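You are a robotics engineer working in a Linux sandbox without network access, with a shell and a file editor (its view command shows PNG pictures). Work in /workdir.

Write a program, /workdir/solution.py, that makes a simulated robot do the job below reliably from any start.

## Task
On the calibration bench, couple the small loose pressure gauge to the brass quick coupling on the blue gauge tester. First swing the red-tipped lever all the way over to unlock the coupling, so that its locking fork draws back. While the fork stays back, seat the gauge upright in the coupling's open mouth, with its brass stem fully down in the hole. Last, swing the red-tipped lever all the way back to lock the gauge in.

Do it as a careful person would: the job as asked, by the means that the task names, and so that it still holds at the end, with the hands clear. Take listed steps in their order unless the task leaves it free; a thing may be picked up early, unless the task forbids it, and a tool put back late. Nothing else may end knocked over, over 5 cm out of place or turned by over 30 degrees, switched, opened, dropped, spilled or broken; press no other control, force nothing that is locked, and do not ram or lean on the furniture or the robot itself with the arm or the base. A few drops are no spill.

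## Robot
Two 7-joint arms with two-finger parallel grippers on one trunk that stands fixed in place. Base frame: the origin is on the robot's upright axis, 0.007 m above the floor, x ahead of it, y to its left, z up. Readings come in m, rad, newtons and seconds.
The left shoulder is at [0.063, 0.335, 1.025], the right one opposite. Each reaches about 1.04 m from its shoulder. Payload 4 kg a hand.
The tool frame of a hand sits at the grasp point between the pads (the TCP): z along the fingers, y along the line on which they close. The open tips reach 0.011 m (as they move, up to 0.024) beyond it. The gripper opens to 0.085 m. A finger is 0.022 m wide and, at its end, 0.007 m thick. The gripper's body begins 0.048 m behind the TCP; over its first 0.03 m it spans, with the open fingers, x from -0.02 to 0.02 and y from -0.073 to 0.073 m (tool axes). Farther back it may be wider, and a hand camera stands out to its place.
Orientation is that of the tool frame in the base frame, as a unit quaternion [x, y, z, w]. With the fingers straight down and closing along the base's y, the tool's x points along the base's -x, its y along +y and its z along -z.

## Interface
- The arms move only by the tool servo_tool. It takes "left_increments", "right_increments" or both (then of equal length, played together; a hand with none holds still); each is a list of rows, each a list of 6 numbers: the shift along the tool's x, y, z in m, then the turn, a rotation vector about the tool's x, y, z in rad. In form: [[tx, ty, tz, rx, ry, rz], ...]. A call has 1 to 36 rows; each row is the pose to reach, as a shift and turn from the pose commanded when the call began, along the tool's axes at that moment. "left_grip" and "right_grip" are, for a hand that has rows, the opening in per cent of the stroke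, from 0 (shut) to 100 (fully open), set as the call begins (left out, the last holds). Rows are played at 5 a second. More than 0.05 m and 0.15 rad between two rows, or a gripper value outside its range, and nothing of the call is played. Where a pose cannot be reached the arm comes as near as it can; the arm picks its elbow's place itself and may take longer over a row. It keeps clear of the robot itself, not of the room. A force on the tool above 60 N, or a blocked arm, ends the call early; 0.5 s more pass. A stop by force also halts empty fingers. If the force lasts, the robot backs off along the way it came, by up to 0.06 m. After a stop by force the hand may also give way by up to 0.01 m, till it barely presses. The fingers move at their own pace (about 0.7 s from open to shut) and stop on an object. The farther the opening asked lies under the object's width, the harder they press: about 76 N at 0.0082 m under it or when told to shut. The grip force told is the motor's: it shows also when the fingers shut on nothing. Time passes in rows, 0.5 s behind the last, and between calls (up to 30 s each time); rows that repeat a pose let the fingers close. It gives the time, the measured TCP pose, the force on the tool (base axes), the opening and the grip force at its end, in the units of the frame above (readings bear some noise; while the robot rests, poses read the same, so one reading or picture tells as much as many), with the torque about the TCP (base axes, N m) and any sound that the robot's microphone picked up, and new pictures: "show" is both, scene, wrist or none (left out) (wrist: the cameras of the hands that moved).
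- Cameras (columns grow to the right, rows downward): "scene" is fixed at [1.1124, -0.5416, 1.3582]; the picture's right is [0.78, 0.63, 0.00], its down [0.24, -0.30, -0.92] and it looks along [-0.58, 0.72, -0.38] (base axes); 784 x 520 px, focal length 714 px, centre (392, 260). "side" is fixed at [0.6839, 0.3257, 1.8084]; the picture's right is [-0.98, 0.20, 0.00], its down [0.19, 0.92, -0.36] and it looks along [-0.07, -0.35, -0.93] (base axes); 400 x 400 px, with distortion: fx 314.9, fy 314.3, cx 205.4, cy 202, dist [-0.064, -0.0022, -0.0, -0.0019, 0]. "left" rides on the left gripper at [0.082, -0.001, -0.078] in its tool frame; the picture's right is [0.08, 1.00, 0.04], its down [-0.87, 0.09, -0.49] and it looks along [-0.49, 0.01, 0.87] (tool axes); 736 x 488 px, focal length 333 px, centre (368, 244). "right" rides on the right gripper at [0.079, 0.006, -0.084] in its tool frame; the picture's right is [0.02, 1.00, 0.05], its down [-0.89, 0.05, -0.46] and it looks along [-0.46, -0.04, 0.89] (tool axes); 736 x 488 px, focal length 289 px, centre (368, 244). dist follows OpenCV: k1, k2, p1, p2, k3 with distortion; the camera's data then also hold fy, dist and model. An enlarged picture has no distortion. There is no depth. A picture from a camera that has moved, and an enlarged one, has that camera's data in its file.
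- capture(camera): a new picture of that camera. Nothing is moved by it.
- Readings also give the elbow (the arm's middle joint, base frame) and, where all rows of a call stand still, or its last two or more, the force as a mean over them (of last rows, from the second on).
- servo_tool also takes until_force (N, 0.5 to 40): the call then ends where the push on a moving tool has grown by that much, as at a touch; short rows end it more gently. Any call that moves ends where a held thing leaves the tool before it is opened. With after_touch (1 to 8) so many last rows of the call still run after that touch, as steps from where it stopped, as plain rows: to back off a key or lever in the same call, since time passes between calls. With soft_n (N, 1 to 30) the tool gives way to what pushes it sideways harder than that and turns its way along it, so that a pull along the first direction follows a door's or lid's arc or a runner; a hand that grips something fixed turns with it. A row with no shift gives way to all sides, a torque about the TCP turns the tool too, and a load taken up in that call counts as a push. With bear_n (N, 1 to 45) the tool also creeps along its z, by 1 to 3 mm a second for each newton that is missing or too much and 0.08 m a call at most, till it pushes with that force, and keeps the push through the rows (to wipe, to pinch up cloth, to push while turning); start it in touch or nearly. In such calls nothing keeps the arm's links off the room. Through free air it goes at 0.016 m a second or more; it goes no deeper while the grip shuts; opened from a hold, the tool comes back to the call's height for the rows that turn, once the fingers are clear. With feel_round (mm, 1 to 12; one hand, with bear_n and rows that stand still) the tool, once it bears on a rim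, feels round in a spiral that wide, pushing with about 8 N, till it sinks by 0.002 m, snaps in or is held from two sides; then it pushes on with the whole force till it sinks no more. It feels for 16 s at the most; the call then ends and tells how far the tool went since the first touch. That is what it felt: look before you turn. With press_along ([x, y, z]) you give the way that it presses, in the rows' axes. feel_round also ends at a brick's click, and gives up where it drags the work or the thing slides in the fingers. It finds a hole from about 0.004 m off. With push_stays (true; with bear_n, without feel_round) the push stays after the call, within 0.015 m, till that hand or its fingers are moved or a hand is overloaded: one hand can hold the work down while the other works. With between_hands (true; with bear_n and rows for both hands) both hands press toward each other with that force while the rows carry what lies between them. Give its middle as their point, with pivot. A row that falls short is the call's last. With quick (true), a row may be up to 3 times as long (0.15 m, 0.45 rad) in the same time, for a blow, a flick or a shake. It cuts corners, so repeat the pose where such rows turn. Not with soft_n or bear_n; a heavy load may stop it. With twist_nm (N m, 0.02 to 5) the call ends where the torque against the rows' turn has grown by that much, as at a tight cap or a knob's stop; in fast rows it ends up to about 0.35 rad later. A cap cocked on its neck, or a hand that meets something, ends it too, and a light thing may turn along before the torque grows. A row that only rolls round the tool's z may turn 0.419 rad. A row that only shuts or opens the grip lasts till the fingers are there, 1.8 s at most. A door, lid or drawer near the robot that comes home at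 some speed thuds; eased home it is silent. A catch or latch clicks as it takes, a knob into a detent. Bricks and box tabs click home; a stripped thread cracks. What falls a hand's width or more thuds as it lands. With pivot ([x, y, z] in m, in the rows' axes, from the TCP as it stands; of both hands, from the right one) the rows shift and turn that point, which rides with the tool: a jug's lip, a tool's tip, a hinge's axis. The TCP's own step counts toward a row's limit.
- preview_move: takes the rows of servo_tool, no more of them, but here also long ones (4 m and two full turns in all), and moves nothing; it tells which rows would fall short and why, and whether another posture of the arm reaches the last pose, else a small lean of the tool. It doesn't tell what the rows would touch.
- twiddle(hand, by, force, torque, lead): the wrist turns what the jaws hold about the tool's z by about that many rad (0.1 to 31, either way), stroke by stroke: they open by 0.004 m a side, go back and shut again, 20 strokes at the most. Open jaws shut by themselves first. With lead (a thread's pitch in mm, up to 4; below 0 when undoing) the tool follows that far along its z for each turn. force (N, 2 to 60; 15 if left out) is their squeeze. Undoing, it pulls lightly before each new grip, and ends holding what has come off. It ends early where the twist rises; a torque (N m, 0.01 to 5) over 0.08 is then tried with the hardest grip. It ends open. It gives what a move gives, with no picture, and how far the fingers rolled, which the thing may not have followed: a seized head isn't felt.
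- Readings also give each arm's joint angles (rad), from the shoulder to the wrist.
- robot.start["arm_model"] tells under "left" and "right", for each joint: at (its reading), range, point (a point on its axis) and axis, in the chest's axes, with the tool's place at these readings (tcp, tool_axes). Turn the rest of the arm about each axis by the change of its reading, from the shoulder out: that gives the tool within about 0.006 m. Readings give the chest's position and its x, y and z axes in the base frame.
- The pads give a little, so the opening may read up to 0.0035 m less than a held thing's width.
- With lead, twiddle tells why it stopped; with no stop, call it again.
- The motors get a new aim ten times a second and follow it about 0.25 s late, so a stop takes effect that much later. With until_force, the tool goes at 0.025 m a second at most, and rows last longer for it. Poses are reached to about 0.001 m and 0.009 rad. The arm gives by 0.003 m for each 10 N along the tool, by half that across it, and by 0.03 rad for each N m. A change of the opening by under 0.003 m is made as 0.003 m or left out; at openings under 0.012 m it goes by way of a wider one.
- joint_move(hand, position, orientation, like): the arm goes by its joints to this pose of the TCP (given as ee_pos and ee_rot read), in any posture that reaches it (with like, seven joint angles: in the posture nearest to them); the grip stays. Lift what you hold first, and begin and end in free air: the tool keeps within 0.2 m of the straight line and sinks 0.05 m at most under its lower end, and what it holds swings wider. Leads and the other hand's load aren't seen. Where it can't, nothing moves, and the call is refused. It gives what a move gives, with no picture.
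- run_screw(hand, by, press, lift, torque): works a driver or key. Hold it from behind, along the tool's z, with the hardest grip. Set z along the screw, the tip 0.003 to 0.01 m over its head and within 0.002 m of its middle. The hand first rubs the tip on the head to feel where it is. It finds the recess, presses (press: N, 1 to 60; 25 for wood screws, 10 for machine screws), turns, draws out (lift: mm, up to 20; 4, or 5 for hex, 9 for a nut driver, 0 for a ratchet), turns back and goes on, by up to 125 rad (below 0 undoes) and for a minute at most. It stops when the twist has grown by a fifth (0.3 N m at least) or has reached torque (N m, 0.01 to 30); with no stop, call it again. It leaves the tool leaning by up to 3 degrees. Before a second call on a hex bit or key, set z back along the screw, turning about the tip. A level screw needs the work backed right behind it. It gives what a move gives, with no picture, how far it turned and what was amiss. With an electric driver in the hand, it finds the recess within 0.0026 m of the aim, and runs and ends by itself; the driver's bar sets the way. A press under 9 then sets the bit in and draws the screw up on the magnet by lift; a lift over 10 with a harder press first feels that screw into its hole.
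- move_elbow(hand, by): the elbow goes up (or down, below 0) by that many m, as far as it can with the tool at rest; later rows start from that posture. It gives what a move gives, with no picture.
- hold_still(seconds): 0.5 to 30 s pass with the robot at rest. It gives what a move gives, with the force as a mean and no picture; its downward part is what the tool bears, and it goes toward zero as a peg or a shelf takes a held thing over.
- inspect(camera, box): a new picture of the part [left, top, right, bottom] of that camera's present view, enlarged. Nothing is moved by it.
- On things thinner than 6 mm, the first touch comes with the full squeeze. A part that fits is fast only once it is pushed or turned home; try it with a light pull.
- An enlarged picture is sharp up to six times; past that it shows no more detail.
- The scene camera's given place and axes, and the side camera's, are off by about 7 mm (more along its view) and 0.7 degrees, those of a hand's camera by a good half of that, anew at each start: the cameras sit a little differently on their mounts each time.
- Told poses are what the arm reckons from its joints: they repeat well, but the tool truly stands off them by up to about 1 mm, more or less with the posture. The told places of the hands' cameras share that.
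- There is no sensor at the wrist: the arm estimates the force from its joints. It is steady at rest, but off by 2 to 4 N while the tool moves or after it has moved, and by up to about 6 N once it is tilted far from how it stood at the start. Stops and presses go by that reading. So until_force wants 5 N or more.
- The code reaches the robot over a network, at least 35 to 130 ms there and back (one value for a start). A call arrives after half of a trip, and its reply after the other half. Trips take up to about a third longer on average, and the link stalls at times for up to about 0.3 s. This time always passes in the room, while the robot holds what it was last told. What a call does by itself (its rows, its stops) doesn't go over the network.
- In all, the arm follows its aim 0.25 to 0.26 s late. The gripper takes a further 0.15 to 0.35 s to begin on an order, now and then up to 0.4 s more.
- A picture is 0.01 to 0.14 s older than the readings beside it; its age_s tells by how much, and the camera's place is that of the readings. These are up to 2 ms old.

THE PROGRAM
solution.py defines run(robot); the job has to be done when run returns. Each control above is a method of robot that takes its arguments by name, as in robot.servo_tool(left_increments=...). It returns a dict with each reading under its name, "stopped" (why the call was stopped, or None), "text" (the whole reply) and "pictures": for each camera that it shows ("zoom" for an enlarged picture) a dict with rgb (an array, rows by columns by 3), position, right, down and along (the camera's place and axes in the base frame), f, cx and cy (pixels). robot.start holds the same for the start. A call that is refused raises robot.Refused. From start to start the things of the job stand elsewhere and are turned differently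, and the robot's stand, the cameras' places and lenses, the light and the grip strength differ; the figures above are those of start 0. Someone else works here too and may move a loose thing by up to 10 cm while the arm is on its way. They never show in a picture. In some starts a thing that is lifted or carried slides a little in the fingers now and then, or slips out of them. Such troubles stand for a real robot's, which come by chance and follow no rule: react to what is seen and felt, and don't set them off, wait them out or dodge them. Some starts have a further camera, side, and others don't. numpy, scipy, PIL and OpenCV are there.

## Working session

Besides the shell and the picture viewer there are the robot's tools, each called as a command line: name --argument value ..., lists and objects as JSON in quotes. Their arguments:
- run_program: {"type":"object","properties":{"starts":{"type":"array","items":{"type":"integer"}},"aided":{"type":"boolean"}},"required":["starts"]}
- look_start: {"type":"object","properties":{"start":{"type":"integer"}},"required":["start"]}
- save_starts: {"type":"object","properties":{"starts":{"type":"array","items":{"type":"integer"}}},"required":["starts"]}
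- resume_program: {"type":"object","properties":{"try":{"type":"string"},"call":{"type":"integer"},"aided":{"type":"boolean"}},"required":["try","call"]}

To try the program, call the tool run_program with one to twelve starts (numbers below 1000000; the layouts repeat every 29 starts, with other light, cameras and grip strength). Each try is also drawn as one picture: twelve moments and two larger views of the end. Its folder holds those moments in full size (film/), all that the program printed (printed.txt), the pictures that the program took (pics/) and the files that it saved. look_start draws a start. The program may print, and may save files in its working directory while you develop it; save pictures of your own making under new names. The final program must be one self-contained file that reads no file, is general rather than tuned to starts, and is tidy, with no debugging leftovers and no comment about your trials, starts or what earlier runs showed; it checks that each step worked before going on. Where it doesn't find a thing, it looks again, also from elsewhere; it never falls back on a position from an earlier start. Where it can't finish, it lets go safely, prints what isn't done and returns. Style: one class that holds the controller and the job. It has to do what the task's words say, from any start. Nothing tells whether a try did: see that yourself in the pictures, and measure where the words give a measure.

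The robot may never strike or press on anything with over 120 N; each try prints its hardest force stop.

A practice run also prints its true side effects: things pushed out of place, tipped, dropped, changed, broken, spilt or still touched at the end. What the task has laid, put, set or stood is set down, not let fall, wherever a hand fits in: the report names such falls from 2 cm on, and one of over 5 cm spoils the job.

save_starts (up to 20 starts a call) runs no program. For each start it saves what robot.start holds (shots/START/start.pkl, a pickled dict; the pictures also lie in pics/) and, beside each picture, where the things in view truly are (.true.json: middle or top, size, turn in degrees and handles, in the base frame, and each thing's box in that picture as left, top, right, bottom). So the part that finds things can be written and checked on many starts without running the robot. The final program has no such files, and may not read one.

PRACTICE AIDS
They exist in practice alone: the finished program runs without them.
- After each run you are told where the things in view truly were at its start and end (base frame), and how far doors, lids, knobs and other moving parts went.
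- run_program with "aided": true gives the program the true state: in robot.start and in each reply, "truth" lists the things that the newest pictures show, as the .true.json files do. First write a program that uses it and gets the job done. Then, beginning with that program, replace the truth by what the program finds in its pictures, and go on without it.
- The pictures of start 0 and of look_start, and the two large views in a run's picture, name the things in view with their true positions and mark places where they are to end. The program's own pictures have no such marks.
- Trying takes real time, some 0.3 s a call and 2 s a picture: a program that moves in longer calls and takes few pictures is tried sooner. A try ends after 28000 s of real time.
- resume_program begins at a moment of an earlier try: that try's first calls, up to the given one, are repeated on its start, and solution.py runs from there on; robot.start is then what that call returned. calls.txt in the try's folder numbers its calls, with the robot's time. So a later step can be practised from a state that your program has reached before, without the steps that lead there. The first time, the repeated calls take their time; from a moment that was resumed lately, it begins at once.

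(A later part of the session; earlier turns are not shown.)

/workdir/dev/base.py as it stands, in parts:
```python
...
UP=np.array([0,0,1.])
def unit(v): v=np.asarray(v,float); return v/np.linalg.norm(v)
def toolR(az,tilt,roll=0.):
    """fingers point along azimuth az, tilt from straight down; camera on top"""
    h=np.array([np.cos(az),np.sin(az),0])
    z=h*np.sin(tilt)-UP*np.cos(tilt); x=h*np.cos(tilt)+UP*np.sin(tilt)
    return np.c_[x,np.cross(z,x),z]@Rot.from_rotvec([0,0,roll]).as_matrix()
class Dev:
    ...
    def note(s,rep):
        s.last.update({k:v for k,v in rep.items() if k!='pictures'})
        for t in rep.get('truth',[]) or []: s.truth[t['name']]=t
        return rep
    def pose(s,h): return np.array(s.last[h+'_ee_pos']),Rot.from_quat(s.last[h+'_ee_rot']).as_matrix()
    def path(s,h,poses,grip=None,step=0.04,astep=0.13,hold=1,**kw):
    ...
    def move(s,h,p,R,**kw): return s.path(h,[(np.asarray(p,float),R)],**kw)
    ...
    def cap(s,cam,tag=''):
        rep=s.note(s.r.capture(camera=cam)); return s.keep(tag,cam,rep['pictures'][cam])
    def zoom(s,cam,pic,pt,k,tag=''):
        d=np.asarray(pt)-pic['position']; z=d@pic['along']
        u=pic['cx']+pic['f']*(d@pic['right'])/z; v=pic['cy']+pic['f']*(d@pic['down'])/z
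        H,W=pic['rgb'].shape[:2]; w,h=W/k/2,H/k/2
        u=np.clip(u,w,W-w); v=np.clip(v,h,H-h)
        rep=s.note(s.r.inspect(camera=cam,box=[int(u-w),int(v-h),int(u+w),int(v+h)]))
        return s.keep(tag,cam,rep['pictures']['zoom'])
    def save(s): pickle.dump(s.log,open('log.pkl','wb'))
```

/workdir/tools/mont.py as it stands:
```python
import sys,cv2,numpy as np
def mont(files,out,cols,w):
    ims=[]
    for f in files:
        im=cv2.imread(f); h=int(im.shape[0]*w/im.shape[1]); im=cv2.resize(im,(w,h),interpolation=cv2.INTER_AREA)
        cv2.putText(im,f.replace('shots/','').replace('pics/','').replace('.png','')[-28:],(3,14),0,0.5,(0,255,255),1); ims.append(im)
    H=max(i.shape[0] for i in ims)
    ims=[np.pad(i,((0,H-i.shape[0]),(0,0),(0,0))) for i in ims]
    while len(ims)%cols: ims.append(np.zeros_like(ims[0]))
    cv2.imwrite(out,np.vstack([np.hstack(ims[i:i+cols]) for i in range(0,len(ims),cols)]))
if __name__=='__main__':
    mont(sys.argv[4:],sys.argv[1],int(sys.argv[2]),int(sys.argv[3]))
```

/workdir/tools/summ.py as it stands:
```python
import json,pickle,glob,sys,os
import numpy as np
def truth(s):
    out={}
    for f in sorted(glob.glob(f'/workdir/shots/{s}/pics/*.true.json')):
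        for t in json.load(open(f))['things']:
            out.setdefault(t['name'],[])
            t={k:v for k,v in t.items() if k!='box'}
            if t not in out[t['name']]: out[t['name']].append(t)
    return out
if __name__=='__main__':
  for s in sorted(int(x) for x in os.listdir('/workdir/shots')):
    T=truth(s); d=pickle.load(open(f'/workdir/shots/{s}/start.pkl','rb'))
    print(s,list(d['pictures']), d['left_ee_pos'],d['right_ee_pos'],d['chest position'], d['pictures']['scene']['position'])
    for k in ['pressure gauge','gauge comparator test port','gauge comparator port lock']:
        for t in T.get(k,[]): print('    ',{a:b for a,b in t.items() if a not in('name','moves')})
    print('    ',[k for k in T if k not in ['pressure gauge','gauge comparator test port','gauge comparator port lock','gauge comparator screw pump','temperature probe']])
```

run_program --starts '[29,58,87,116]' --aided true

```text
start 29: the program crashed; ended at 3 s after 2 calls; force stops 0; side effects: none; picture: runs/006_start29/film.png
truly, at the start (base frame, m): gauge comparator port lock middle [0.878, -0.002, 0.934], turned to 80.0 degrees (shut 0.0, open 80.0); pressure gauge middle [0.693, -0.002, 0.894], turned -176.0 degrees; gauge comparator test port top [0.909, 0.055, 0.943], turned -89.0 degrees; gauge comparator screw pump middle [0.652, 0.148, 0.985], turned to -0.0 degrees (shut 0.0, open 3600.0)
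truly, at the end (base frame, m): gauge comparator port lock middle [0.878, -0.002, 0.934], turned to 80.0 degrees (shut 0.0, open 80.0); pressure gauge middle [0.693, -0.002, 0.894], turned -176.0 degrees; gauge comparator test port top [0.909, 0.055, 0.943], turned -89.0 degrees; gauge comparator screw pump middle [0.652, 0.148, 0.985], turned to -0.0 degrees (shut 0.0, open 3600.0)
truly, parts that move: gauge comparator port lock turns from 0 (shut) to 80 (open) degrees: 80 at the start, 80 to 80 on the way, 80 at the end; gauge comparator screw pump turns from 0 (shut) to 3600 (open) degrees: -0 at the start, -0 to -0 on the way, -0 at the end
Traceback (most recent call last):
  File "solution.py", line 68, in run
    d.path('right',[(p+[0.03,0,0.08],toolR(0,0,D(-90))),(np.array([0.6,-0.15,1.28]),toolR(0,D(45)))])
    ~~~~~~^^^^^^^^^^^^^^^^^^^^^^^^^^^^^^^^^^^^^^^^^^^^^^^^^^^^^^^^^^^^^^^^^^^^^^^^^^^^^^^^^^^^^^^^^^^
  File "solution.py", line 60, in quiet
    with contextlib.redirect_stdout(b): r=mv(*a,**k)
                                          ~~^^^^^^^^
  File "solution.py", line 35, in path
    rep=s.note(s.r.servo_tool(**a,**kw))
               ~~~~~~~~~~~~~~^^^^^^^^^^
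Refused: row 1 steps farther than a row can; nothing moved

start 58: the program crashed; ended at 3 s after 2 calls; force stops 0; side effects: none; picture: runs/006_start58/film.png
truly, at the start (base frame, m): gauge comparator port lock middle [0.878, -0.002, 0.934], turned to 80.0 degrees (shut 0.0, open 80.0); pressure gauge middle [0.693, -0.002, 0.894], turned -176.0 degrees; gauge comparator test port top [0.909, 0.055, 0.943], turned -89.0 degrees; gauge comparator screw pump middle [0.652, 0.148, 0.985], turned to -0.0 degrees (shut 0.0, open 3600.0); gauge comparator vent valve middle [0.787, 0.262, 0.911], turned to 0.0 degrees (shut 0.0, open 90.0)
truly, at the end (base frame, m): gauge comparator port lock middle [0.878, -0.002, 0.934], turned to 80.0 degrees (shut 0.0, open 80.0); pressure gauge middle [0.693, -0.002, 0.894], turned -176.0 degrees; gauge comparator test port top [0.909, 0.055, 0.943], turned -89.0 degrees; gauge comparator screw pump middle [0.652, 0.148, 0.985], turned to -0.0 degrees (shut 0.0, open 3600.0); gauge comparator vent valve middle [0.787, 0.262, 0.911], turned to 0.0 degrees (shut 0.0, open 90.0)
truly, parts that move: gauge comparator port lock turns from 0 (shut) to 80 (open) degrees: 80 at the start, 80 to 80 on the way, 80 at the end; gauge comparator screw pump turns from 0 (shut) to 3600 (open) degrees: -0 at the start, -0 to -0 on the way, -0 at the end; gauge comparator vent valve turns from 0 (shut) to 90 (open) degrees: 0 at the start, 0 to 0 on the way, 0 at the end
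Traceback (most recent call last):
  File "solution.py", line 68, in run
    d.path('right',[(p+[0.03,0,0.08],toolR(0,0,D(-90))),(np.array([0.6,-0.15,1.28]),toolR(0,D(45)))])
    ~~~~~~^^^^^^^^^^^^^^^^^^^^^^^^^^^^^^^^^^^^^^^^^^^^^^^^^^^^^^^^^^^^^^^^^^^^^^^^^^^^^^^^^^^^^^^^^^^
  File "solution.py", line 60, in quiet
    with contextlib.redirect_stdout(b): r=mv(*a,**k)
                                          ~~^^^^^^^^
  File "solution.py", line 35, in path
    rep=s.note(s.r.servo_tool(**a,**kw))
               ~~~~~~~~~~~~~~^^^^^^^^^^
Refused: row 1 steps farther than a row can; nothing moved

start 87: the program ran to its end; ended at 30 s after 25 calls; force stops 0; side effects: none; picture: runs/006_start87/film.png
truly, at the start (base frame, m): gauge comparator port lock middle [0.878, -0.002, 0.934], turned to 80.0 degrees (shut 0.0, open 80.0); pressure gauge middle [0.693, -0.002, 0.894], turned -176.0 degrees; gauge comparator test port top [0.909, 0.055, 0.943], turned -89.0 degrees; gauge comparator screw pump middle [0.652, 0.148, 0.985], turned to -0.0 degrees (shut 0.0, open 3600.0); temperature probe middle [0.732, -0.338, 0.921], turned -110.0 degrees; temperature probe middle [0.769, -0.213, 0.921], turned -42.0 degrees
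truly, at the end (base frame, m): gauge comparator port lock middle [0.878, -0.002, 0.934], turned to 80.0 degrees (shut 0.0, open 80.0); pressure gauge middle [0.909, 0.056, 1.006], turned -176.0 degrees; gauge comparator test port top [0.909, 0.055, 0.943], turned -89.0 degrees; gauge comparator locking fork middle [0.909, 0.067, 0.953], slid to 0.018 (shut 0.0, open 0.018); gauge comparator screw pump middle [0.652, 0.148, 0.985], turned to -0.0 degrees (shut 0.0, open 3600.0); gauge comparator vent valve middle [0.787, 0.262, 0.911], turned to 0.0 degrees (shut 0.0, open 90.0); temperature probe middle [0.769, -0.213, 0.921], turned -42.0 degrees; dry block calibrator power switch middle [0.87, -0.284, 0.892], turned to -0.0 degrees (shut 0.0, open 56.0); calibration bench gauges drawer middle [0.757, -0.099, 0.711], slid to 0.06 (shut 0.0, open 0.326); temperature probe middle [0.732, -0.338, 0.921], turned -110.0 degrees; fifty millimetre gauge block middle [0.691, -0.024, 0.681], turned -92.0 degrees; one hundred gram test weight middle [0.703, -0.138, 0.69], turned -148.0 degrees
truly, parts that move: gauge comparator port lock turns from 0 (shut) to 80 (open) degrees: 80 at the start, 80 to 80 on the way, 80 at the end; gauge comparator screw pump turns from 0 (shut) to 3600 (open) degrees: -0 at the start, -0 to -0 on the way, -0 at the end; gauge comparator locking fork slides from 0 (shut) to 18 (open) mm: 18 at the start, 18 to 18 on the way, 18 at the end; gauge comparator vent valve turns from 0 (shut) to 90 (open) degrees: 0 at the start, 0 to 0 on the way, 0 at the end; calibration bench gauges drawer slides from 0 (shut) to 326 (open) mm: 60 at the start, 60 to 60 on the way, 60 at the end; dry block calibrator power switch turns from 0 (shut) to 56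 (open) degrees: -0 at the start, -0 to -0 on the way, -0 at the end; calibration bench sensors drawer slides from 0 (shut) to 326 (open) mm: 0 at the start, 0 to 0 on the way, 0 at the end; dry block calibrator heat knob turns from 0 (shut) to 120 (open) degrees: 0 at the start, 0 to 0 on the way, 0 at the end
moved [0. 0. 0.]
moved [0. 0. 0.]
shut [ 0.0036  0.0006 -0.0193] -176.0 0 0.0239 30.4 [-1.1, -0.5, 2.2]
lift [ 0.0036  0.     -0.0188] -177.0 0 0.0239 30.5 [-0.4, -2.1, 1.8]
over [ 0.0039  0.0001 -0.0195] -176.0 1 0.0239 30.9 [2.3, -0.5, -1.4]
STOP stopped in row 15 (right hand): the force on the tool changed by as much as was asked; the 25.2 None
in [ 0.0039  0.0004 -0.0187] -176.0 1 0.0239 31.1 [0.1, -0.9, 3.6]
open [ 0.0048  0.001  -0.0189] -176.0 0 0.0512 0.1 [2.4, -0.8, 1.0]
back [ 0.0729  0.0055 -0.0599] -176.0 0 0.0512 0.0 [1.4, -1.0, 1.4]
{'name': 'pressure gauge', 'centre': [0.909, 0.056, 1.006], 'size': [0.068, 0.024, 0.102], 'yaw': -176.0, 'tilt': 0, 'foot_top_z': [0.955, 1.057]}

start 116: the program ran to its end; ended at 30 s after 25 calls; force stops 0; side effects: none; picture: runs/006_start116/film.png
truly, at the start (base frame, m): gauge comparator port lock middle [0.878, -0.002, 0.934], turned to 80.0 degrees (shut 0.0, open 80.0); pressure gauge middle [0.693, -0.002, 0.894], turned -176.0 degrees; gauge comparator test port top [0.909, 0.055, 0.943], turned -89.0 degrees; gauge comparator screw pump middle [0.652, 0.148, 0.985], turned to -0.0 degrees (shut 0.0, open 3600.0); temperature probe middle [0.732, -0.337, 0.921], turned -110.0 degrees; temperature probe middle [0.769, -0.213, 0.921], turned -42.0 degrees; gauge comparator vent valve middle [0.787, 0.262, 0.911], turned to 0.0 degrees (shut 0.0, open 90.0)
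truly, at the end (base frame, m): gauge comparator port lock middle [0.878, -0.002, 0.934], turned to 80.0 degrees (shut 0.0, open 80.0); pressure gauge middle [0.832, -0.189, 0.87], turned -59.0 degrees; gauge comparator test port top [0.909, 0.055, 0.943], turned -89.0 degrees; gauge comparator locking fork middle [0.909, 0.067, 0.953], slid to 0.018 (shut 0.0, open 0.018); gauge comparator screw pump middle [0.652, 0.148, 0.985], turned to -0.0 degrees (shut 0.0, open 3600.0); gauge comparator vent valve middle [0.787, 0.262, 0.911], turned to 0.0 degrees (shut 0.0, open 90.0); temperature probe middle [0.769, -0.213, 0.921], turned -42.0 degrees; dry block calibrator power switch middle [0.87, -0.284, 0.892], turned to -0.0 degrees (shut 0.0, open 56.0); calibration bench gauges drawer middle [0.757, -0.099, 0.711], slid to 0.06 (shut 0.0, open 0.326); temperature probe middle [0.732, -0.337, 0.921], turned -110.0 degrees; fifty millimetre gauge block middle [0.691, -0.024, 0.681], turned -92.0 degrees; dry block calibrator heat knob middle [0.876, -0.348, 0.895], turned to 0.0 degrees (shut 0.0, open 120.0)
truly, parts that move: gauge comparator port lock turns from 0 (shut) to 80 (open) degrees: 80 at the start, 80 to 80 on the way, 80 at the end; gauge comparator screw pump turns from 0 (shut) to 3600 (open) degrees: -0 at the start, -0 to -0 on the way, -0 at the end; gauge comparator vent valve turns from 0 (shut) to 90 (open) degrees: 0 at the start, 0 to 0 on the way, 0 at the end; gauge comparator locking fork slides from 0 (shut) to 18 (open) mm: 18 at the start, 18 to 18 on the way, 18 at the end; calibration bench gauges drawer slides from 0 (shut) to 326 (open) mm: 60 at the start, 60 to 60 on the way, 60 at the end; dry block calibrator power switch turns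 from 0 (shut) to 56 (open) degrees: -0 at the start, -0 to -0 on the way, -0 at the end; calibration bench sensors drawer slides from 0 (shut) to 326 (open) mm: 0 at the start, 0 to 0 on the way, 0 at the end; dry block calibrator heat knob turns from 0 (shut) to 120 (open) degrees: 0 at the start, 0 to 0 on the way, 0 at the end
moved [0. 0. 0.]
moved [0. 0. 0.]
shut [ 0.0046 -0.0003 -0.0199] -176.0 0 0.0239 81.7 [-2.9, 1.8, -2.4]
lift [ 0.0053  0.0005 -0.022 ] -176.0 3 0.0239 81.1 [-3.4, 3.3, -4.1]
over [ 0.0052 -0.0005 -0.0212] -176.0 3 0.0239 81.2 [-1.7, 1.2, -5.1]
STOP stopped in row 11 (right hand): the force on the tool changed by as much as was asked; the 24.0 None
in [ 0.0057  0.0004 -0.0214] -176.0 4 0.0239 81.2 [-1.4, 1.5, -2.0]
open [-0.0727 -0.2429 -0.1633] -59.0 66 0.0508 0.0 [-1.7, 0.6, -1.5]
back [-0.0034 -0.2394 -0.2053] -59.0 66 0.0508 0.2 [-2.4, 2.2, -2.5]
{'name': 'pressure gauge', 'centre': [0.832, -0.189, 0.87], 'size': [0.068, 0.024, 0.102], 'yaw': -59.0, 'tilt': 66, 'foot_top_z': [0.818, 0.922]}
```

```bash
cd /workdir && python3 - <<'E'
import pickle,numpy as np
for s in list(range(0,40,2))+[29]:
    d=pickle.load(open(f'shots/{s}/start.pkl','rb'))
    print(s,np.round(d['left_joint angles'],1),np.round(d['right_joint angles'],1),np.round(d['left_ee_rot'],2),np.round(d['right_ee_rot'],2))
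E
python3 tools/mont.py v/m.png 3 500 $(ls runs/006_start87/pics/*.png | grep -v 000_ | head -3) $(ls runs/006_start116/pics/*.png | grep -v 000_ | head -3) shots/{3,7,12,18,22,23}/pics/000_right.png
```

```text
0 [0.6 0.  0.  1.4 0.  1.7 2.6] [ 0.1  0.3 -0.6  1.3  0.2  1.6  2.5] [0. 1. 0. 0.] [0. 1. 0. 0.]
2 [ 0.6  0.2 -0.1  1.3  0.   1.7  2.5] [-0.8  0.4 -1.5  1.5  0.3  1.6  2.5] [-0.  1.  0. -0.] [0. 1. 0. 0.]
4 [ 0.   0.1 -0.3  1.4  0.   1.6  2.8] [ 0.5  0.1 -0.1  1.3  0.   1.8  2.5] [0. 1. 0. 0.] [0. 1. 0. 0.]
6 [ 0.6 -0.   0.1  1.4  0.   1.8  2.7] [ 0.5  0.1 -0.   1.3  0.   1.8  2.6] [0. 1. 0. 0.] [0. 1. 0. 0.]
8 [ 0.5  0.  -0.   1.3  0.   1.8  2.6] [0.5 0.  0.  1.3 0.  1.8 2.6] [0. 1. 0. 0.] [-0.  1.  0.  0.]
10 [ 0.6  0.1 -0.   1.4  0.   1.6  2.5] [-0.   0.3 -0.6  1.3  0.2  1.7  2.6] [0. 1. 0. 0.] [-0.  1.  0.  0.]
12 [ 0.5 -0.   0.   1.4  0.   1.8  2.7] [ 0.6  0.2 -0.   1.3  0.   1.6  2.5] [0. 1. 0. 0.] [0. 1. 0. 0.]
14 [-0.   0.1 -0.4  1.4  0.   1.6  2.8] [ 0.7  0.2 -0.   1.1  0.   1.8  2.4] [0. 1. 0. 0.] [0. 1. 0. 0.]
16 [-0.   0.2 -0.4  1.4  0.1  1.6  2.7] [ 0.1  0.3 -0.6  1.2  0.2  1.6  2.5] [0. 1. 0. 0.] [0. 1. 0. 0.]
18 [ 0.7  0.4 -0.   0.7  0.   2.   2.4] [ 1.7 -0.3  1.2  1.4  0.3  1.8  2.7] [0. 1. 0. 0.] [0. 1. 0. 0.]
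20 [-0.   0.3 -0.6  1.3  0.1  1.6  2.6] [ 0.5  0.  -0.   1.4  0.   1.7  2.6] [-0.  1. -0.  0.] [0. 1. 0. 0.]
22 [-0.1 -0.   0.2  1.3  0.   1.8 -2.8] [ 0.7  0.6  0.   0.7 -0.   1.8  2.4] [ 0.  1.  0. -0.] [0. 1. 0. 0.]
24 [-0.8 -0.1 -0.2  1.5 -0.   1.7 -2.6] [ 0.9  0.4  0.1  1.  -0.   1.7  2.3] [0. 1. 0. 0.] [ 0.  1.  0. -0.]
26 [-0.2  0.2 -0.7  1.3  0.1  1.7  2.7] [ 0.5  0.1 -0.1  1.3  0.   1.8  2.6] [0. 1. 0. 0.] [ 0.  1. -0. -0.]
28 [ 0.3  0.2 -0.4  1.3  0.1  1.7  2.5] [-0.8  0.3 -1.4  1.3  0.3  1.8  2.6] [0. 1. 0. 0.] [0. 1. 0. 0.]
30 [ 1.4 -0.1  0.8  1.4  0.1  1.9  2.6] [ 0.6  0.2 -0.1  1.2  0.   1.7  2.5] [-0.  1.  0.  0.] [-0.  1.  0.  0.]
32 [ 1.1 -0.1  0.6  1.4  0.   1.8  2.6] [ 0.1  0.3 -0.6  1.2  0.2  1.6  2.5] [0. 1. 0. 0.] [-0.  1.  0.  0.]
34 [ 0.1  0.2 -0.3  1.4  0.   1.6  2.8] [ 0.6  0.2 -0.1  1.4  0.   1.6  2.5] [-0.  1.  0. -0.] [0. 1. 0. 0.]
36 [-0.   0.3 -0.6  1.3  0.2  1.6  2.5] [0.6 0.1 0.  1.4 0.  1.7 2.6] [-0.  1. -0.  0.] [0. 1. 0. 0.]
38 [ 0.   0.2 -0.4  1.3  0.1  1.7  2.7] [ 0.   0.3 -0.6  1.3  0.2  1.6  2.6] [0. 1. 0. 0.] [-0.  1.  0.  0.]
29 [ 0.5  0.  -0.   1.4  0.   1.7  2.6] [ 0.5  0.1 -0.   1.3  0.   1.8  2.6] [0. 1. 0. 0.] [0. 1. 0. 0.]
```

View /workdir/v/m.png

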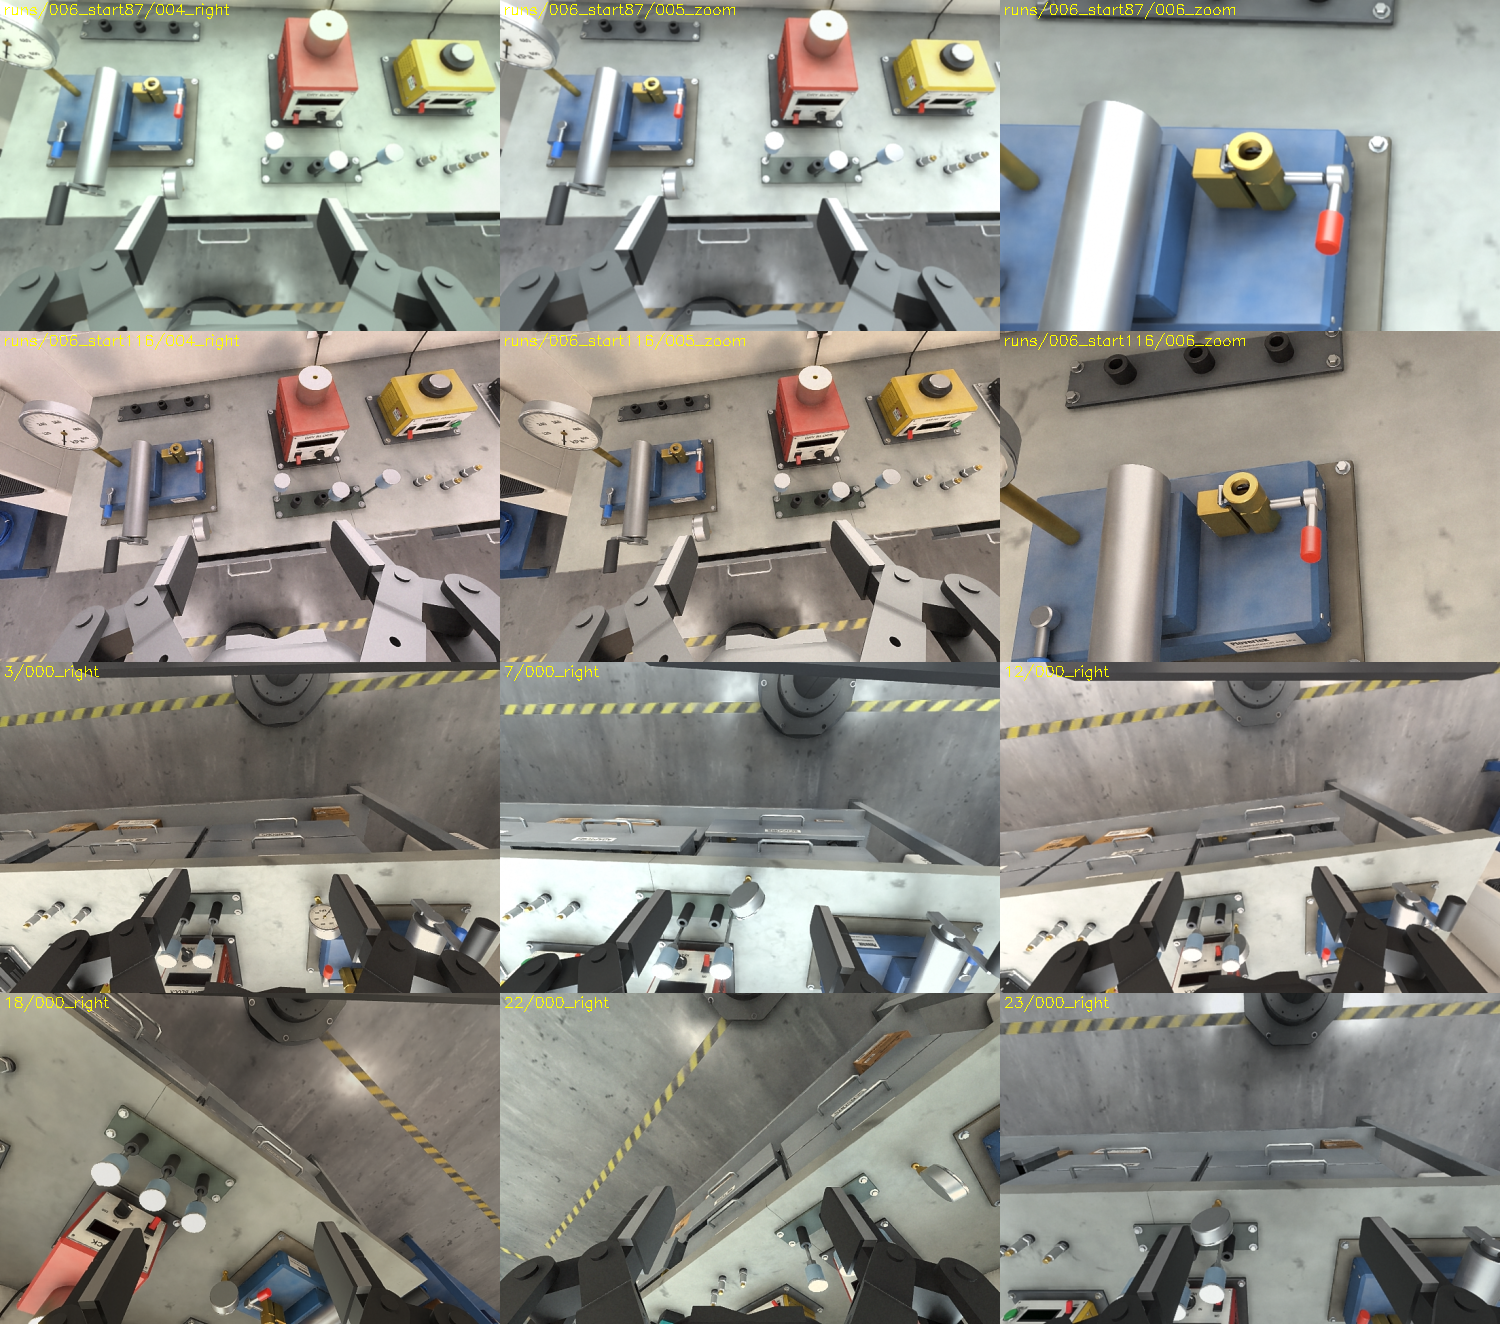

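```bash
cd /workdir && python3 - <<'E'
import sys; sys.path.insert(0,'tools')
from summ import *
for s in range(29):
    T=truth(s); P=np.array(T['gauge comparator test port'][0]['top']); a=np.array(T['gauge comparator port lock'][0]['axis']); ey=-a/np.linalg.norm(a); ex=np.cross(ey,[0,0,1]); R=np.c_[ex,ey,[0,0,1]]
    g=T['pressure gauge'][0]; ty=np.degrees(np.arctan2(ex[1],ex[0]))
    L=lambda p:(R.T@(np.array(p)-P))[:2].round(2)
    print(s,'yaw %.0f'%ty,'g',L(g['centre']),'gyaw %.0f'%((g['yaw']-ty+90)%180-90),'LS',L([.063,.335,1]),'RS',L([.063,-.335,1]),'probes',[L(p['centre']).tolist() for p in T.get('temperature probe',[])])
E
cat > dev/e4.py <<'E'
def run(robot):
    d=Dev(robot); D=np.radians
    P=np.array(d.truth['gauge comparator test port']['top']); G=np.array(d.truth['pressure gauge']['centre'])
    L=d.truth['gauge comparator port lock']; ey=-unit(L['axis']); ex=np.cross(ey,UP); az=np.arctan2(ex[1],ex[0]); T=np.c_[ex,ey,UP]; O=P-UP*0.1
    S={'left':np.array([.063,.335,1.025]),'right':np.array([.063,-.335,1.025])}
    mount={}
    for h in S:
        p,R=d.pose(h); c=robot.start['pictures'][h]; mount[h]=(R.T@(c['position']-p),R.T@np.c_[c['right'],c['down'],c['along']])
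    def jm(h,p,R):
        w=p-R[:,2]*0.31-S[h]; q1=np.arctan2(w[1],w[0])*(1 if h=='right' else -1)
        try:
            t=d.last['t']; r=d.note(robot.joint_move(hand=h,position=list(map(float,p)),orientation=list(map(float,Rot.from_matrix(R).as_quat())),like=[float(q1),0.3,0,1.4,0,0.5,0]))
            print(h,'jm',np.round(d.last[h+'_joint angles'],2),(d.pose(h)[0]-p).round(4),r['stopped'],round(r['t']-t,1),round(np.linalg.norm(w),3)); return True
        except robot.Refused as e: print('refused',e,np.linalg.norm(w)); return False
    def eye(h,target,a,el,dist):
        u=np.array([np.cos(a)*np.cos(el),np.sin(a)*np.cos(el),-np.sin(el)]); R=toolR(a,np.pi/2-el+D(15))
        return target-u*dist-R@mount[h][0],R
    for h,sg in (('left',1),('right',-1)):
        jm(h,np.array([0.48,0.28*sg,1.33]),toolR(D(10*sg),D(50)))
    for h in S:
        pic=d.cap(h,'over'); p,R=d.pose(h)
        for sg in (1,-1): d.zoom(h,pic,p+R@[0.005,0.05*sg,-0.02],2.5,'finger')
    h='right' if az<D(20) else 'left'; o='left' if h=='right' else 'right'
    if h=='left': jm('right',np.array([0.35,-0.4,1.3]),toolR(D(-20),D(50)))
    for i,(x,y) in enumerate([(-0.30,-0.30),(-0.24,-0.23),(-0.32,-0.16),(-0.24,-0.09),(-0.30,-0.02)]):
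        p=O+T@[x,y,0.36]; R=toolR(az,D(42))
        if i==0: jm(h,p,R)
        else: d.move(h,p,R,astep=0.1)
        d.cap(h,'survey')
    M=P+UP*0.02
    for a,el in ((D(-5),D(55)),(D(35),D(45))):
        d.move(h,*eye(h,M,az+a*(1 if h=='right' else -1),el,0.26),astep=0.1,step=0.03)
        pic=d.cap(h,'port_full'); d.zoom(h,pic,M-ey*0.025-ex*0.01-UP*0.01,3.5,'port')
    G=np.array(d.truth['pressure gauge']['centre']); a0=np.arctan2(*(G-S[h])[1::-1])
    for a in (25,-25):
        d.move(h,*eye(h,G,a0+D(a),D(50),0.33),astep=0.1,step=0.03)
        pic=d.cap(h,'gauge_full'); G=np.array(d.truth['pressure gauge']['centre']); d.zoom(h,pic,G,3.5,'gauge')
    pic=d.cap(o,'hand_full'); p,R=d.pose(h)
    pic=d.cap('scene','hand_full')
    d.save()
E
cat dev/base.py dev/e4.py > solution.py
```

```text
0 yaw 2 g [-0.22 -0.05] gyaw 2 LS [-0.84  0.31] RS [-0.86 -0.36] probes [[-0.15, -0.26], [-0.19, -0.39]]
1 yaw 3 g [-0.01 -0.11] gyaw 18 LS [-0.77  0.14] RS [-0.81 -0.52] probes [[-0.17, -0.31], [-0.17, -0.38], [-0.17, -0.45]]
2 yaw -6 g [-0.18 -0.01] gyaw 65 LS [-0.87  0.32] RS [-0.8  -0.35] probes [[-0.2, -0.3], [-0.15, -0.34]]
3 yaw 4 g [-0.18 -0.07] gyaw -83 LS [-0.74  0.25] RS [-0.79 -0.42] probes [[-0.17, -0.31], [-0.17, -0.38], [-0.17, -0.45]]
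4 yaw 6 g [-0.09 -0.2 ] gyaw -47 LS [-0.82  0.34] RS [-0.89 -0.33] probes []
5 yaw -4 g [-0.02 -0.2 ] gyaw -33 LS [-0.89  0.16] RS [-0.84 -0.51] probes [[-0.2, -0.37], [-0.19, -0.27], [-0.16, -0.51]]
6 yaw 3 g [-0.18 -0.16] gyaw 85 LS [-0.79  0.26] RS [-0.83 -0.4 ] probes [[-0.17, -0.31]]
7 yaw 4 g [-0.25 -0.24] gyaw -60 LS [-0.74  0.32] RS [-0.79 -0.34] probes [[-0.16, -0.28], [-0.15, -0.38], [-0.17, -0.45]]
8 yaw -1 g [-0.16 -0.18] gyaw 23 LS [-0.84  0.24] RS [-0.82 -0.43] probes [[-0.18, -0.26]]
9 yaw 6 g [-0.22 -0.03] gyaw 32 LS [-0.76  0.32] RS [-0.82 -0.35] probes [[-0.17, -0.31], [-0.17, -0.38]]
10 yaw -5 g [-0.19 -0.12] gyaw 1 LS [-0.81  0.24] RS [-0.76 -0.43] probes [[-0.17, -0.31], [-0.17, -0.38], [-0.17, -0.45]]
11 yaw 3 g [-0.2  -0.19] gyaw -1 LS [-0.73  0.27] RS [-0.77 -0.4 ] probes [[-0.17, -0.31], [-0.17, -0.38], [-0.17, -0.45]]
12 yaw 6 g [-0.08 -0.28] gyaw -79 LS [-0.74  0.24] RS [-0.82 -0.42] probes [[-0.2, -0.35], [-0.15, -0.28], [-0.17, -0.45]]
13 yaw -2 g [ 0.04 -0.23] gyaw 47 LS [-0.86  0.25] RS [-0.84 -0.42] probes [[-0.2, -0.27]]
14 yaw 5 g [-0.2  -0.23] gyaw 12 LS [-0.8   0.21] RS [-0.85 -0.46] probes [[-0.18, -0.29]]
15 yaw 6 g [-0.22  0.03] gyaw 7 LS [-0.74  0.27] RS [-0.81 -0.4 ] probes [[-0.17, -0.31], [-0.17, -0.38]]
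16 yaw 2 g [ 0.06 -0.14] gyaw 74 LS [-0.81  0.3 ] RS [-0.83 -0.37] probes [[-0.17, -0.31], [-0.17, -0.38], [-0.17, -0.45]]
17 yaw -3 g [-0.11 -0.38] gyaw -72 LS [-0.76  0.17] RS [-0.72 -0.5 ] probes [[-0.18, -0.36], [-0.15, -0.29], [-0.17, -0.45]]
18 yaw -39 g [ 0.03 -0.1 ] gyaw -47 LS [-0.95 -0.05] RS [-0.53 -0.58] probes [[-0.17, -0.38], [-0.17, -0.31], [-0.17, -0.45]]
19 yaw -5 g [-0.24 -0.31] gyaw -82 LS [-0.8   0.21] RS [-0.75 -0.45] probes [[-0.19, -0.44], [-0.14, -0.32], [-0.14, -0.39]]
20 yaw -1 g [-0.19 -0.04] gyaw 55 LS [-0.75  0.3 ] RS [-0.74 -0.37] probes [[-0.17, -0.31], [-0.17, -0.38], [-0.17, -0.45]]
21 yaw 7 g [ 0.1  -0.22] gyaw -31 LS [-0.71  0.14] RS [-0.79 -0.52] probes [[-0.15, -0.26], [-0.15, -0.34], [-0.17, -0.45]]
22 yaw 45 g [-0.14 -0.16] gyaw -1 LS [-0.55  0.18] RS [-1.03 -0.29] probes [[-0.17, -0.31], [-0.17, -0.38], [-0.17, -0.45]]
23 yaw -2 g [-0.25 -0.33] gyaw -80 LS [-0.79  0.27] RS [-0.76 -0.4 ] probes [[-0.19, -0.32], [-0.15, -0.38], [-0.17, -0.45]]
24 yaw 39 g [ 0.12 -0.15] gyaw 42 LS [-0.53  0.17] RS [-0.95 -0.35] probes [[-0.17, -0.31], [-0.17, -0.38], [-0.17, -0.45]]
25 yaw 1 g [-0.08 -0.24] gyaw 31 LS [-0.84  0.25] RS [-0.85 -0.42] probes [[-0.17, -0.31], [-0.17, -0.38], [-0.17, -0.45]]
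26 yaw 2 g [-0.04 -0.15] gyaw -54 LS [-0.76  0.24] RS [-0.78 -0.43] probes [[-0.19, -0.28], [-0.2, -0.39], [-0.15, -0.35]]
27 yaw 5 g [-0.   -0.24] gyaw -45 LS [-0.82  0.27] RS [-0.87 -0.4 ] probes [[-0.15, -0.3], [-0.15, -0.37], [-0.17, -0.45]]
28 yaw -5 g [ 0.01 -0.19] gyaw -39 LS [-0.89  0.3 ] RS [-0.84 -0.37] probes [[-0.19, -0.26], [-0.2, -0.38]]
```

run_program --starts '[12,17,22]' --aided true

```text
start 12: the program ran to its end; ended at 40 s after 32 calls; force stops 0; side effects: none; picture: runs/007_start12/film.png
truly, at the start (base frame, m): gauge comparator port lock middle [0.802, 0.116, 0.947], turned to 80.0 degrees (shut 0.0, open 80.0); pressure gauge middle [0.782, -0.116, 0.907], turned 107.0 degrees; gauge comparator test port top [0.828, 0.175, 0.956], turned -84.0 degrees; gauge comparator screw pump middle [0.564, 0.247, 0.998], turned to -0.0 degrees (shut 0.0, open 3600.0); temperature probe middle [0.667, -0.194, 0.934], turned -40.0 degrees; temperature probe middle [0.712, -0.121, 0.934], turned -59.0 degrees; temperature probe middle [0.708, -0.291, 0.934], turned -84.0 degrees
truly, at the end (base frame, m): gauge comparator port lock middle [0.802, 0.116, 0.947], turned to 80.0 degrees (shut 0.0, open 80.0); pressure gauge middle [0.782, -0.116, 0.907], turned 107.0 degrees; gauge comparator test port top [0.828, 0.175, 0.956], turned -84.0 degrees; temperature probe middle [0.712, -0.121, 0.934], turned -59.0 degrees; temperature probe middle [0.667, -0.194, 0.934], turned -40.0 degrees; temperature probe middle [0.708, -0.291, 0.934], turned -84.0 degrees; dry block calibrator power switch middle [0.818, -0.166, 0.905], turned to -0.0 degrees (shut 0.0, open 56.0); dry block calibrator heat knob middle [0.829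, -0.229, 0.908], turned to 0.0 degrees (shut 0.0, open 120.0); gauge comparator screw pump middle [0.564, 0.247, 0.998], turned to -0.0 degrees (shut 0.0, open 3600.0); gauge comparator locking fork middle [0.827, 0.187, 0.966], slid to 0.018 (shut 0.0, open 0.018); calibration bench gauges drawer middle [0.75, 0.016, 0.724], slid to 0.0 (shut 0.0, open 0.326)
truly, parts that move: gauge comparator port lock turns from 0 (shut) to 80 (open) degrees: 80 at the start, 80 to 80 on the way, 80 at the end; gauge comparator screw pump turns from 0 (shut) to 3600 (open) degrees: -0 at the start, -0 to -0 on the way, -0 at the end; dry block calibrator power switch turns from 0 (shut) to 56 (open) degrees: -0 at the start, -0 to -0 on the way, -0 at the end; dry block calibrator heat knob turns from 0 (shut) to 120 (open) degrees: 0 at the start, 0 to 0 on the way, 0 at the end; gauge comparator locking fork slides from 0 (shut) to 18 (open) mm: 18 at the start, 18 to 18 on the way, 18 at the end; gauge comparator vent valve turns from 0 (shut) to 90 (open) degrees: 0 at the start, 0 to 0 on the way, 0 at the end; calibration bench gauges drawer slides from 0 (shut) to 326 (open) mm: 0 at the start, 0 to 0 on the way, 0 at the end; vibration calibrator power switch turns from 0 (shut) to 56 (open) degrees: -0 at the start, -0 to -0 on the way, -0 at the end
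left jm [ 0.08 -0.23 -0.25  1.48  0.37  1.11 -0.55] [-0.0002 -0.0002  0.0002] None 10.0 0.545
right jm [ 0.12 -0.22 -0.22  1.48  0.39  1.11 -0.56] [ 0.0001 -0.0003 -0.0001] None 9.4 0.545
right jm [ 0.57  0.04  0.12  1.53  0.29  0.89 -0.45] [0.0002 0.0006 0.0001] None 2.6 0.537
right at [ 0.6148 -0.0806  1.2152] err [-0.0001 -0.0005 -0.0008] 0.0025 q [ 0.64  0.24  0.09  1.29  0.33  0.96 -0.55] F [0.4, 0.3, -0.9] open 0.0851 t 23.5
right at [ 0.5272 -0.0193  1.216 ] err [-0.0004  0.0001  0.    ] 0.0027 q [ 0.87  0.18  0.04  1.37  0.52  1.06 -0.85] F [1.4, -0.8, -1.2] open 0.0851 t 24.9
right at [0.5998 0.0593 1.2167] err [0.0004 0.0003 0.0007] 0.0027 q [ 0.85  0.45  0.04  0.98  0.48  1.16 -0.78] F [-0.2, -0.7, -1.1] open 0.0851 t 26.4
right at [0.5321 0.1213 1.2162] err [ 0.0001 -0.0007  0.0002] 0.0051 q [ 1.03  0.48  0.05  0.94  0.55  1.26 -0.93] F [1.2, 0.6, -1.0] open 0.0851 t 27.9
right at [0.6874 0.1747 1.0732] err [ 0.0003  0.0002 -0.0004] 0.0036 q [ 0.96  0.86  0.16  0.79  0.63  0.97 -1.1 ] F [0.4, -0.4, -0.2] open 0.0851 t 30.3
right at [0.7091 0.0748 1.0478] err [-0.0002  0.0005  0.0002] 0.0037 q [ 0.21  0.64 -0.42  1.53  0.92 -0.02 -0.62] F [0.7, 0.4, -0.6] open 0.0851 t 33.0
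right at [ 0.6353 -0.244   1.0466] err [-0.0006 -0.0005  0.001 ] 0.0007 q [-1.04  0.95 -1.55  1.85  1.02  0.44 -0.05] F [0.8, 0.3, -1.1] open 0.0851 t 36.0
right at [ 0.5912 -0.0861  1.045 ] err [ 0.0007 -0.0001 -0.0006] 0.0035 q [ 1.66  0.75  1.44  1.91 -0.53  0.28 -0.3 ] F [-0.6, -0.3, 0.2] open 0.0851 t 40.0

start 17: the program ran to its end; ended at 42 s after 32 calls; force stops 0; side effects: none; picture: runs/007_start17/film.png
truly, at the start (base frame, m): gauge comparator port lock middle [0.775, 0.073, 0.933], turned to 80.0 degrees (shut 0.0, open 80.0); pressure gauge middle [0.686, -0.248, 0.893], turned -75.0 degrees; gauge comparator test port top [0.81, 0.128, 0.942], turned -93.0 degrees; gauge comparator screw pump middle [0.56, 0.239, 0.984], turned to -0.0 degrees (shut 0.0, open 3600.0); temperature probe middle [0.611, -0.224, 0.92], turned -108.0 degrees; temperature probe middle [0.645, -0.152, 0.92], turned -93.0 degrees; temperature probe middle [0.62, -0.314, 0.92], turned -93.0 degrees
truly, at the end (base frame, m): gauge comparator port lock middle [0.775, 0.073, 0.933], turned to 80.0 degrees (shut 0.0, open 80.0); pressure gauge middle [0.686, -0.248, 0.893], turned -75.0 degrees; gauge comparator test port top [0.81, 0.128, 0.942], turned -93.0 degrees; temperature probe middle [0.611, -0.224, 0.92], turned -108.0 degrees; temperature probe middle [0.645, -0.152, 0.92], turned -93.0 degrees; temperature probe middle [0.62, -0.314, 0.92], turned -93.0 degrees; dry block calibrator power switch middle [0.748, -0.208, 0.891], turned to -0.0 degrees (shut 0.0, open 56.0); dry block calibrator heat knob middle [0.749, -0.272, 0.894], turned to 0.0 degrees (shut 0.0, open 120.0); gauge comparator screw pump middle [0.56,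 0.239, 0.984], turned to -0.0 degrees (shut 0.0, open 3600.0); vibration sensor middle [0.629, -0.545, 0.866], turned -94.0 degrees; calibration bench gauges drawer middle [0.708, -0.018, 0.71], slid to 0.0 (shut 0.0, open 0.326)
truly, parts that move: gauge comparator port lock turns from 0 (shut) to 80 (open) degrees: 80 at the start, 80 to 80 on the way, 80 at the end; gauge comparator screw pump turns from 0 (shut) to 3600 (open) degrees: -0 at the start, -0 to -0 on the way, -0 at the end; dry block calibrator power switch turns from 0 (shut) to 56 (open) degrees: -0 at the start, -0 to -0 on the way, -0 at the end; dry block calibrator heat knob turns from 0 (shut) to 120 (open) degrees: 0 at the start, 0 to 0 on the way, 0 at the end; gauge comparator locking fork slides from 0 (shut) to 18 (open) mm: 18 at the start, 18 to 18 on the way, 18 at the end; gauge comparator vent valve turns from 0 (shut) to 90 (open) degrees: 0 at the start, 0 to 0 on the way, 0 at the end; calibration bench gauges drawer slides from 0 (shut) to 326 (open) mm: 0 at the start, 0 to 0 on the way, 0 at the end; vibration calibrator power switch turns from 0 (shut) to 56 (open) degrees: -0 at the start, -0 to -0 on the way, -0 at the end
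left jm [ 0.09 -0.22 -0.24  1.48  0.38  1.12 -0.55] [-0.0003 -0.0004  0.0003] None 10.0 0.545
right jm [ 0.11 -0.22 -0.23  1.48  0.39  1.11 -0.55] [-0.0001  0.0001 -0.0002] None 9.6 0.545
right jm [ 0.02 -0.04 -0.62  1.65  0.52  0.99 -0.86] [ 0.0004  0.0003 -0.0008] None 2.8 0.502
right at [ 0.558  -0.0896  1.2031] err [-0.0008  0.0001  0.0011] 0.0046 q [ 0.13  0.23 -0.75  1.41  0.78  1.14 -1.05] F [-0.5, 0.2, 1.7] open 0.0851 t 23.9
right at [ 0.4824 -0.0163  1.2024] err [-0.     -0.0005  0.0004] 0.0037 q [ 0.4   0.25 -0.77  1.39  0.87  1.33 -1.3 ] F [-0.1, -0.2, 0.9] open 0.0851 t 25.4
right at [0.5659 0.0506 1.2019] err [ 0.0001  0.0005 -0.0001] 0.0037 q [ 0.56  0.52 -0.69  1.03  1.    1.42 -1.21] F [-0.2, 1.2, 0.7] open 0.0851 t 26.9
right at [0.5089 0.1226 1.2015] err [-0.0005 -0.0004 -0.0005] 0.0037 q [ 0.79  0.6  -0.68  0.89  1.09  1.57 -1.3 ] F [1.0, -1.6, 1.7] open 0.0851 t 28.5
right at [0.6718 0.1492 1.0586] err [0.0007 0.0002 0.0008] 0.0037 q [ 0.76  0.93 -0.52  0.8   1.28  1.28 -1.44] F [0.6, 1.7, 1.5] open 0.0851 t 31.0
right at [0.6781 0.0477 1.0321] err [0.0003 0.0006 0.0002] 0.0036 q [ 0.07  0.66 -0.74  1.71  2.16  0.38 -1.87] F [0.6, 0.6, 1.9] open 0.0851 t 33.7
right at [ 0.5217 -0.3515  1.03  ] err [-0.0012  0.0001  0.0002] 0.0026 q [-1.56  0.61 -1.41  2.17  2.56 -0.25 -1.66] F [-0.8, 1.3, 2.8] open 0.0851 t 38.0
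right at [ 0.5026 -0.1897  1.0298] err [ 0.0008 -0.0001  0.    ] 0.0056 q [-0.07  0.41 -1.14  2.17  1.53  1.26 -2.23] F [1.0, 0.6, 1.4] open 0.0851 t 41.1

start 22: the program ran to its end; ended at 38 s after 33 calls; force stops 0; side effects: none; picture: runs/007_start22/film.png
truly, at the start (base frame, m): gauge comparator port lock middle [0.59, 0.54, 0.948], turned to 80.0 degrees (shut 0.0, open 80.0); pressure gauge middle [0.59, 0.387, 0.909], turned -136.0 degrees; gauge comparator test port top [0.573, 0.602, 0.958], turned -45.0 degrees; gauge comparator screw pump middle [0.323, 0.491, 1.0], turned to -0.0 degrees (shut 0.0, open 3600.0); temperature probe middle [0.674, 0.264, 0.936], turned -45.0 degrees; temperature probe middle [0.724, 0.215, 0.936], turned -45.0 degrees; gauge comparator locking fork middle [0.564, 0.611, 0.968], slid to 0.018 (shut 0.0, open 0.018); gauge comparator vent valve middle [0.341, 0.667, 0.926], turned to 0.0 degrees (shut 0.0, open 90.0); temperature probe middle [0.774, 0.165, 0.936], turned -45.0 degrees
truly, at the end (base frame, m): gauge comparator port lock middle [0.59, 0.54, 0.948], turned to 80.0 degrees (shut 0.0, open 80.0); pressure gauge middle [0.59, 0.387, 0.909], turned -136.0 degrees; gauge comparator test port top [0.573, 0.602, 0.958], turned -45.0 degrees; gauge comparator screw pump middle [0.323, 0.491, 1.0], turned to -0.0 degrees (shut 0.0, open 3600.0); gauge comparator locking fork middle [0.564, 0.611, 0.968], slid to 0.018 (shut 0.0, open 0.018); gauge comparator vent valve middle [0.341, 0.667, 0.926], turned to 0.0 degrees (shut 0.0, open 90.0); temperature probe middle [0.674, 0.264, 0.936], turned -45.0 degrees; calibration bench gauges drawer middle [0.612, 0.429, 0.725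], slid to 0.0 (shut 0.0, open 0.326); temperature probe middle [0.724, 0.215, 0.936], turned -45.0 degrees; dry block calibrator power switch middle [0.78, 0.332, 0.907], turned to -0.0 degrees (shut 0.0, open 56.0)
truly, parts that move: gauge comparator port lock turns from 0 (shut) to 80 (open) degrees: 80 at the start, 80 to 80 on the way, 80 at the end; gauge comparator screw pump turns from 0 (shut) to 3600 (open) degrees: -0 at the start, -0 to -0 on the way, -0 at the end; gauge comparator locking fork slides from 0 (shut) to 18 (open) mm: 18 at the start, 18 to 18 on the way, 18 at the end; gauge comparator vent valve turns from 0 (shut) to 90 (open) degrees: 0 at the start, 0 to 0 on the way, 0 at the end; dry block calibrator power switch turns from 0 (shut) to 56 (open) degrees: -0 at the start, -0 to -0 on the way, -0 at the end; dry block calibrator heat knob turns from 0 (shut) to 120 (open) degrees: 0 at the start, 0 to 0 on the way, 0 at the end; calibration bench gauges drawer slides from 0 (shut) to 326 (open) mm: 0 at the start, 0 to 0 on the way, 0 at the end
left jm [ 0.13 -0.22 -0.21  1.48  0.4   1.12 -0.57] [ 0.      0.     -0.0003] None 7.4 0.545
right jm [ 0.13 -0.22 -0.22  1.48  0.39  1.12 -0.56] [-0.0002 -0.0001 -0.0002] None 9.2 0.545
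right jm [ 0.   -0.56 -0.03  1.75  0.31  1.14 -0.4 ] [-0.0007 -0.0005  0.0002] None 2.1 0.479
left jm [ 1.19  0.49  0.97  1.08  0.26  1.44 -1.13] [ 0.0001 -0.0001  0.0001] None 3.8 0.638
left at [0.5679 0.2704 1.2184] err [-0.0004  0.0008  0.0004] 0.0012 q [ 1.19  0.32  1.01  1.3   0.36  1.29 -1.09] F [-1.1, -2.4, 0.4] open 0.0852 t 23.9
left at [0.4625 0.2612 1.2181] err [ 0.0002 -0.0006  0.0001] 0.0023 q [ 1.6   0.05  0.98  1.53  0.68  1.48 -1.45] F [1.1, -2.3, 0.9] open 0.0852 t 25.3
left at [0.4688 0.3679 1.2181] err [ 0.0002 -0.      0.0001] 0.0037 q [ 1.62 -0.2   1.    1.65  0.89  1.49 -1.43] F [-0.2, -2.0, -0.2] open 0.0852 t 26.8
left at [0.3764 0.3748 1.2177] err [-0.0002  0.0005 -0.0003] 0.0028 q [ 1.54 -0.4   0.58  1.8   0.95  1.78 -1.65] F [0.1, -2.6, 1.1] open 0.0852 t 28.2
left at [0.4866 0.4913 1.0781] err [-0.      0.      0.0011] 0.0059 q [ 1.78 -0.28  1.48  2.14  1.34  1.09 -1.87] F [-0.7, -1.8, 1.1] open 0.0852 t 30.7
left at [0.4211 0.57   1.0506] err [ 0.0003  0.0001 -0.0006] 0.0057 q [ 0.96 -1.02  1.12  2.43  1.73  0.59 -1.01] F [0.7, -2.7, 0.0] open 0.0852 t 33.2
left at [0.4222 0.5217 1.0504] err [-0.0034  0.2368  0.0014] 0.304 q [ 1.53 -1.35  0.64  2.52  1.65  1.57 -1.25] F [-1.8, -1.9, 0.9] open 0.0852 t 35.6
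left at [0.4066 0.4472 1.0493] err [ 0.0005 -0.0001  0.0003] 0.0073 q [ 1.55 -1.56  0.52  2.35  1.28  1.45 -0.58] F [-1.7, 1.0, 0.2] open 0.0852 t 37.8
```

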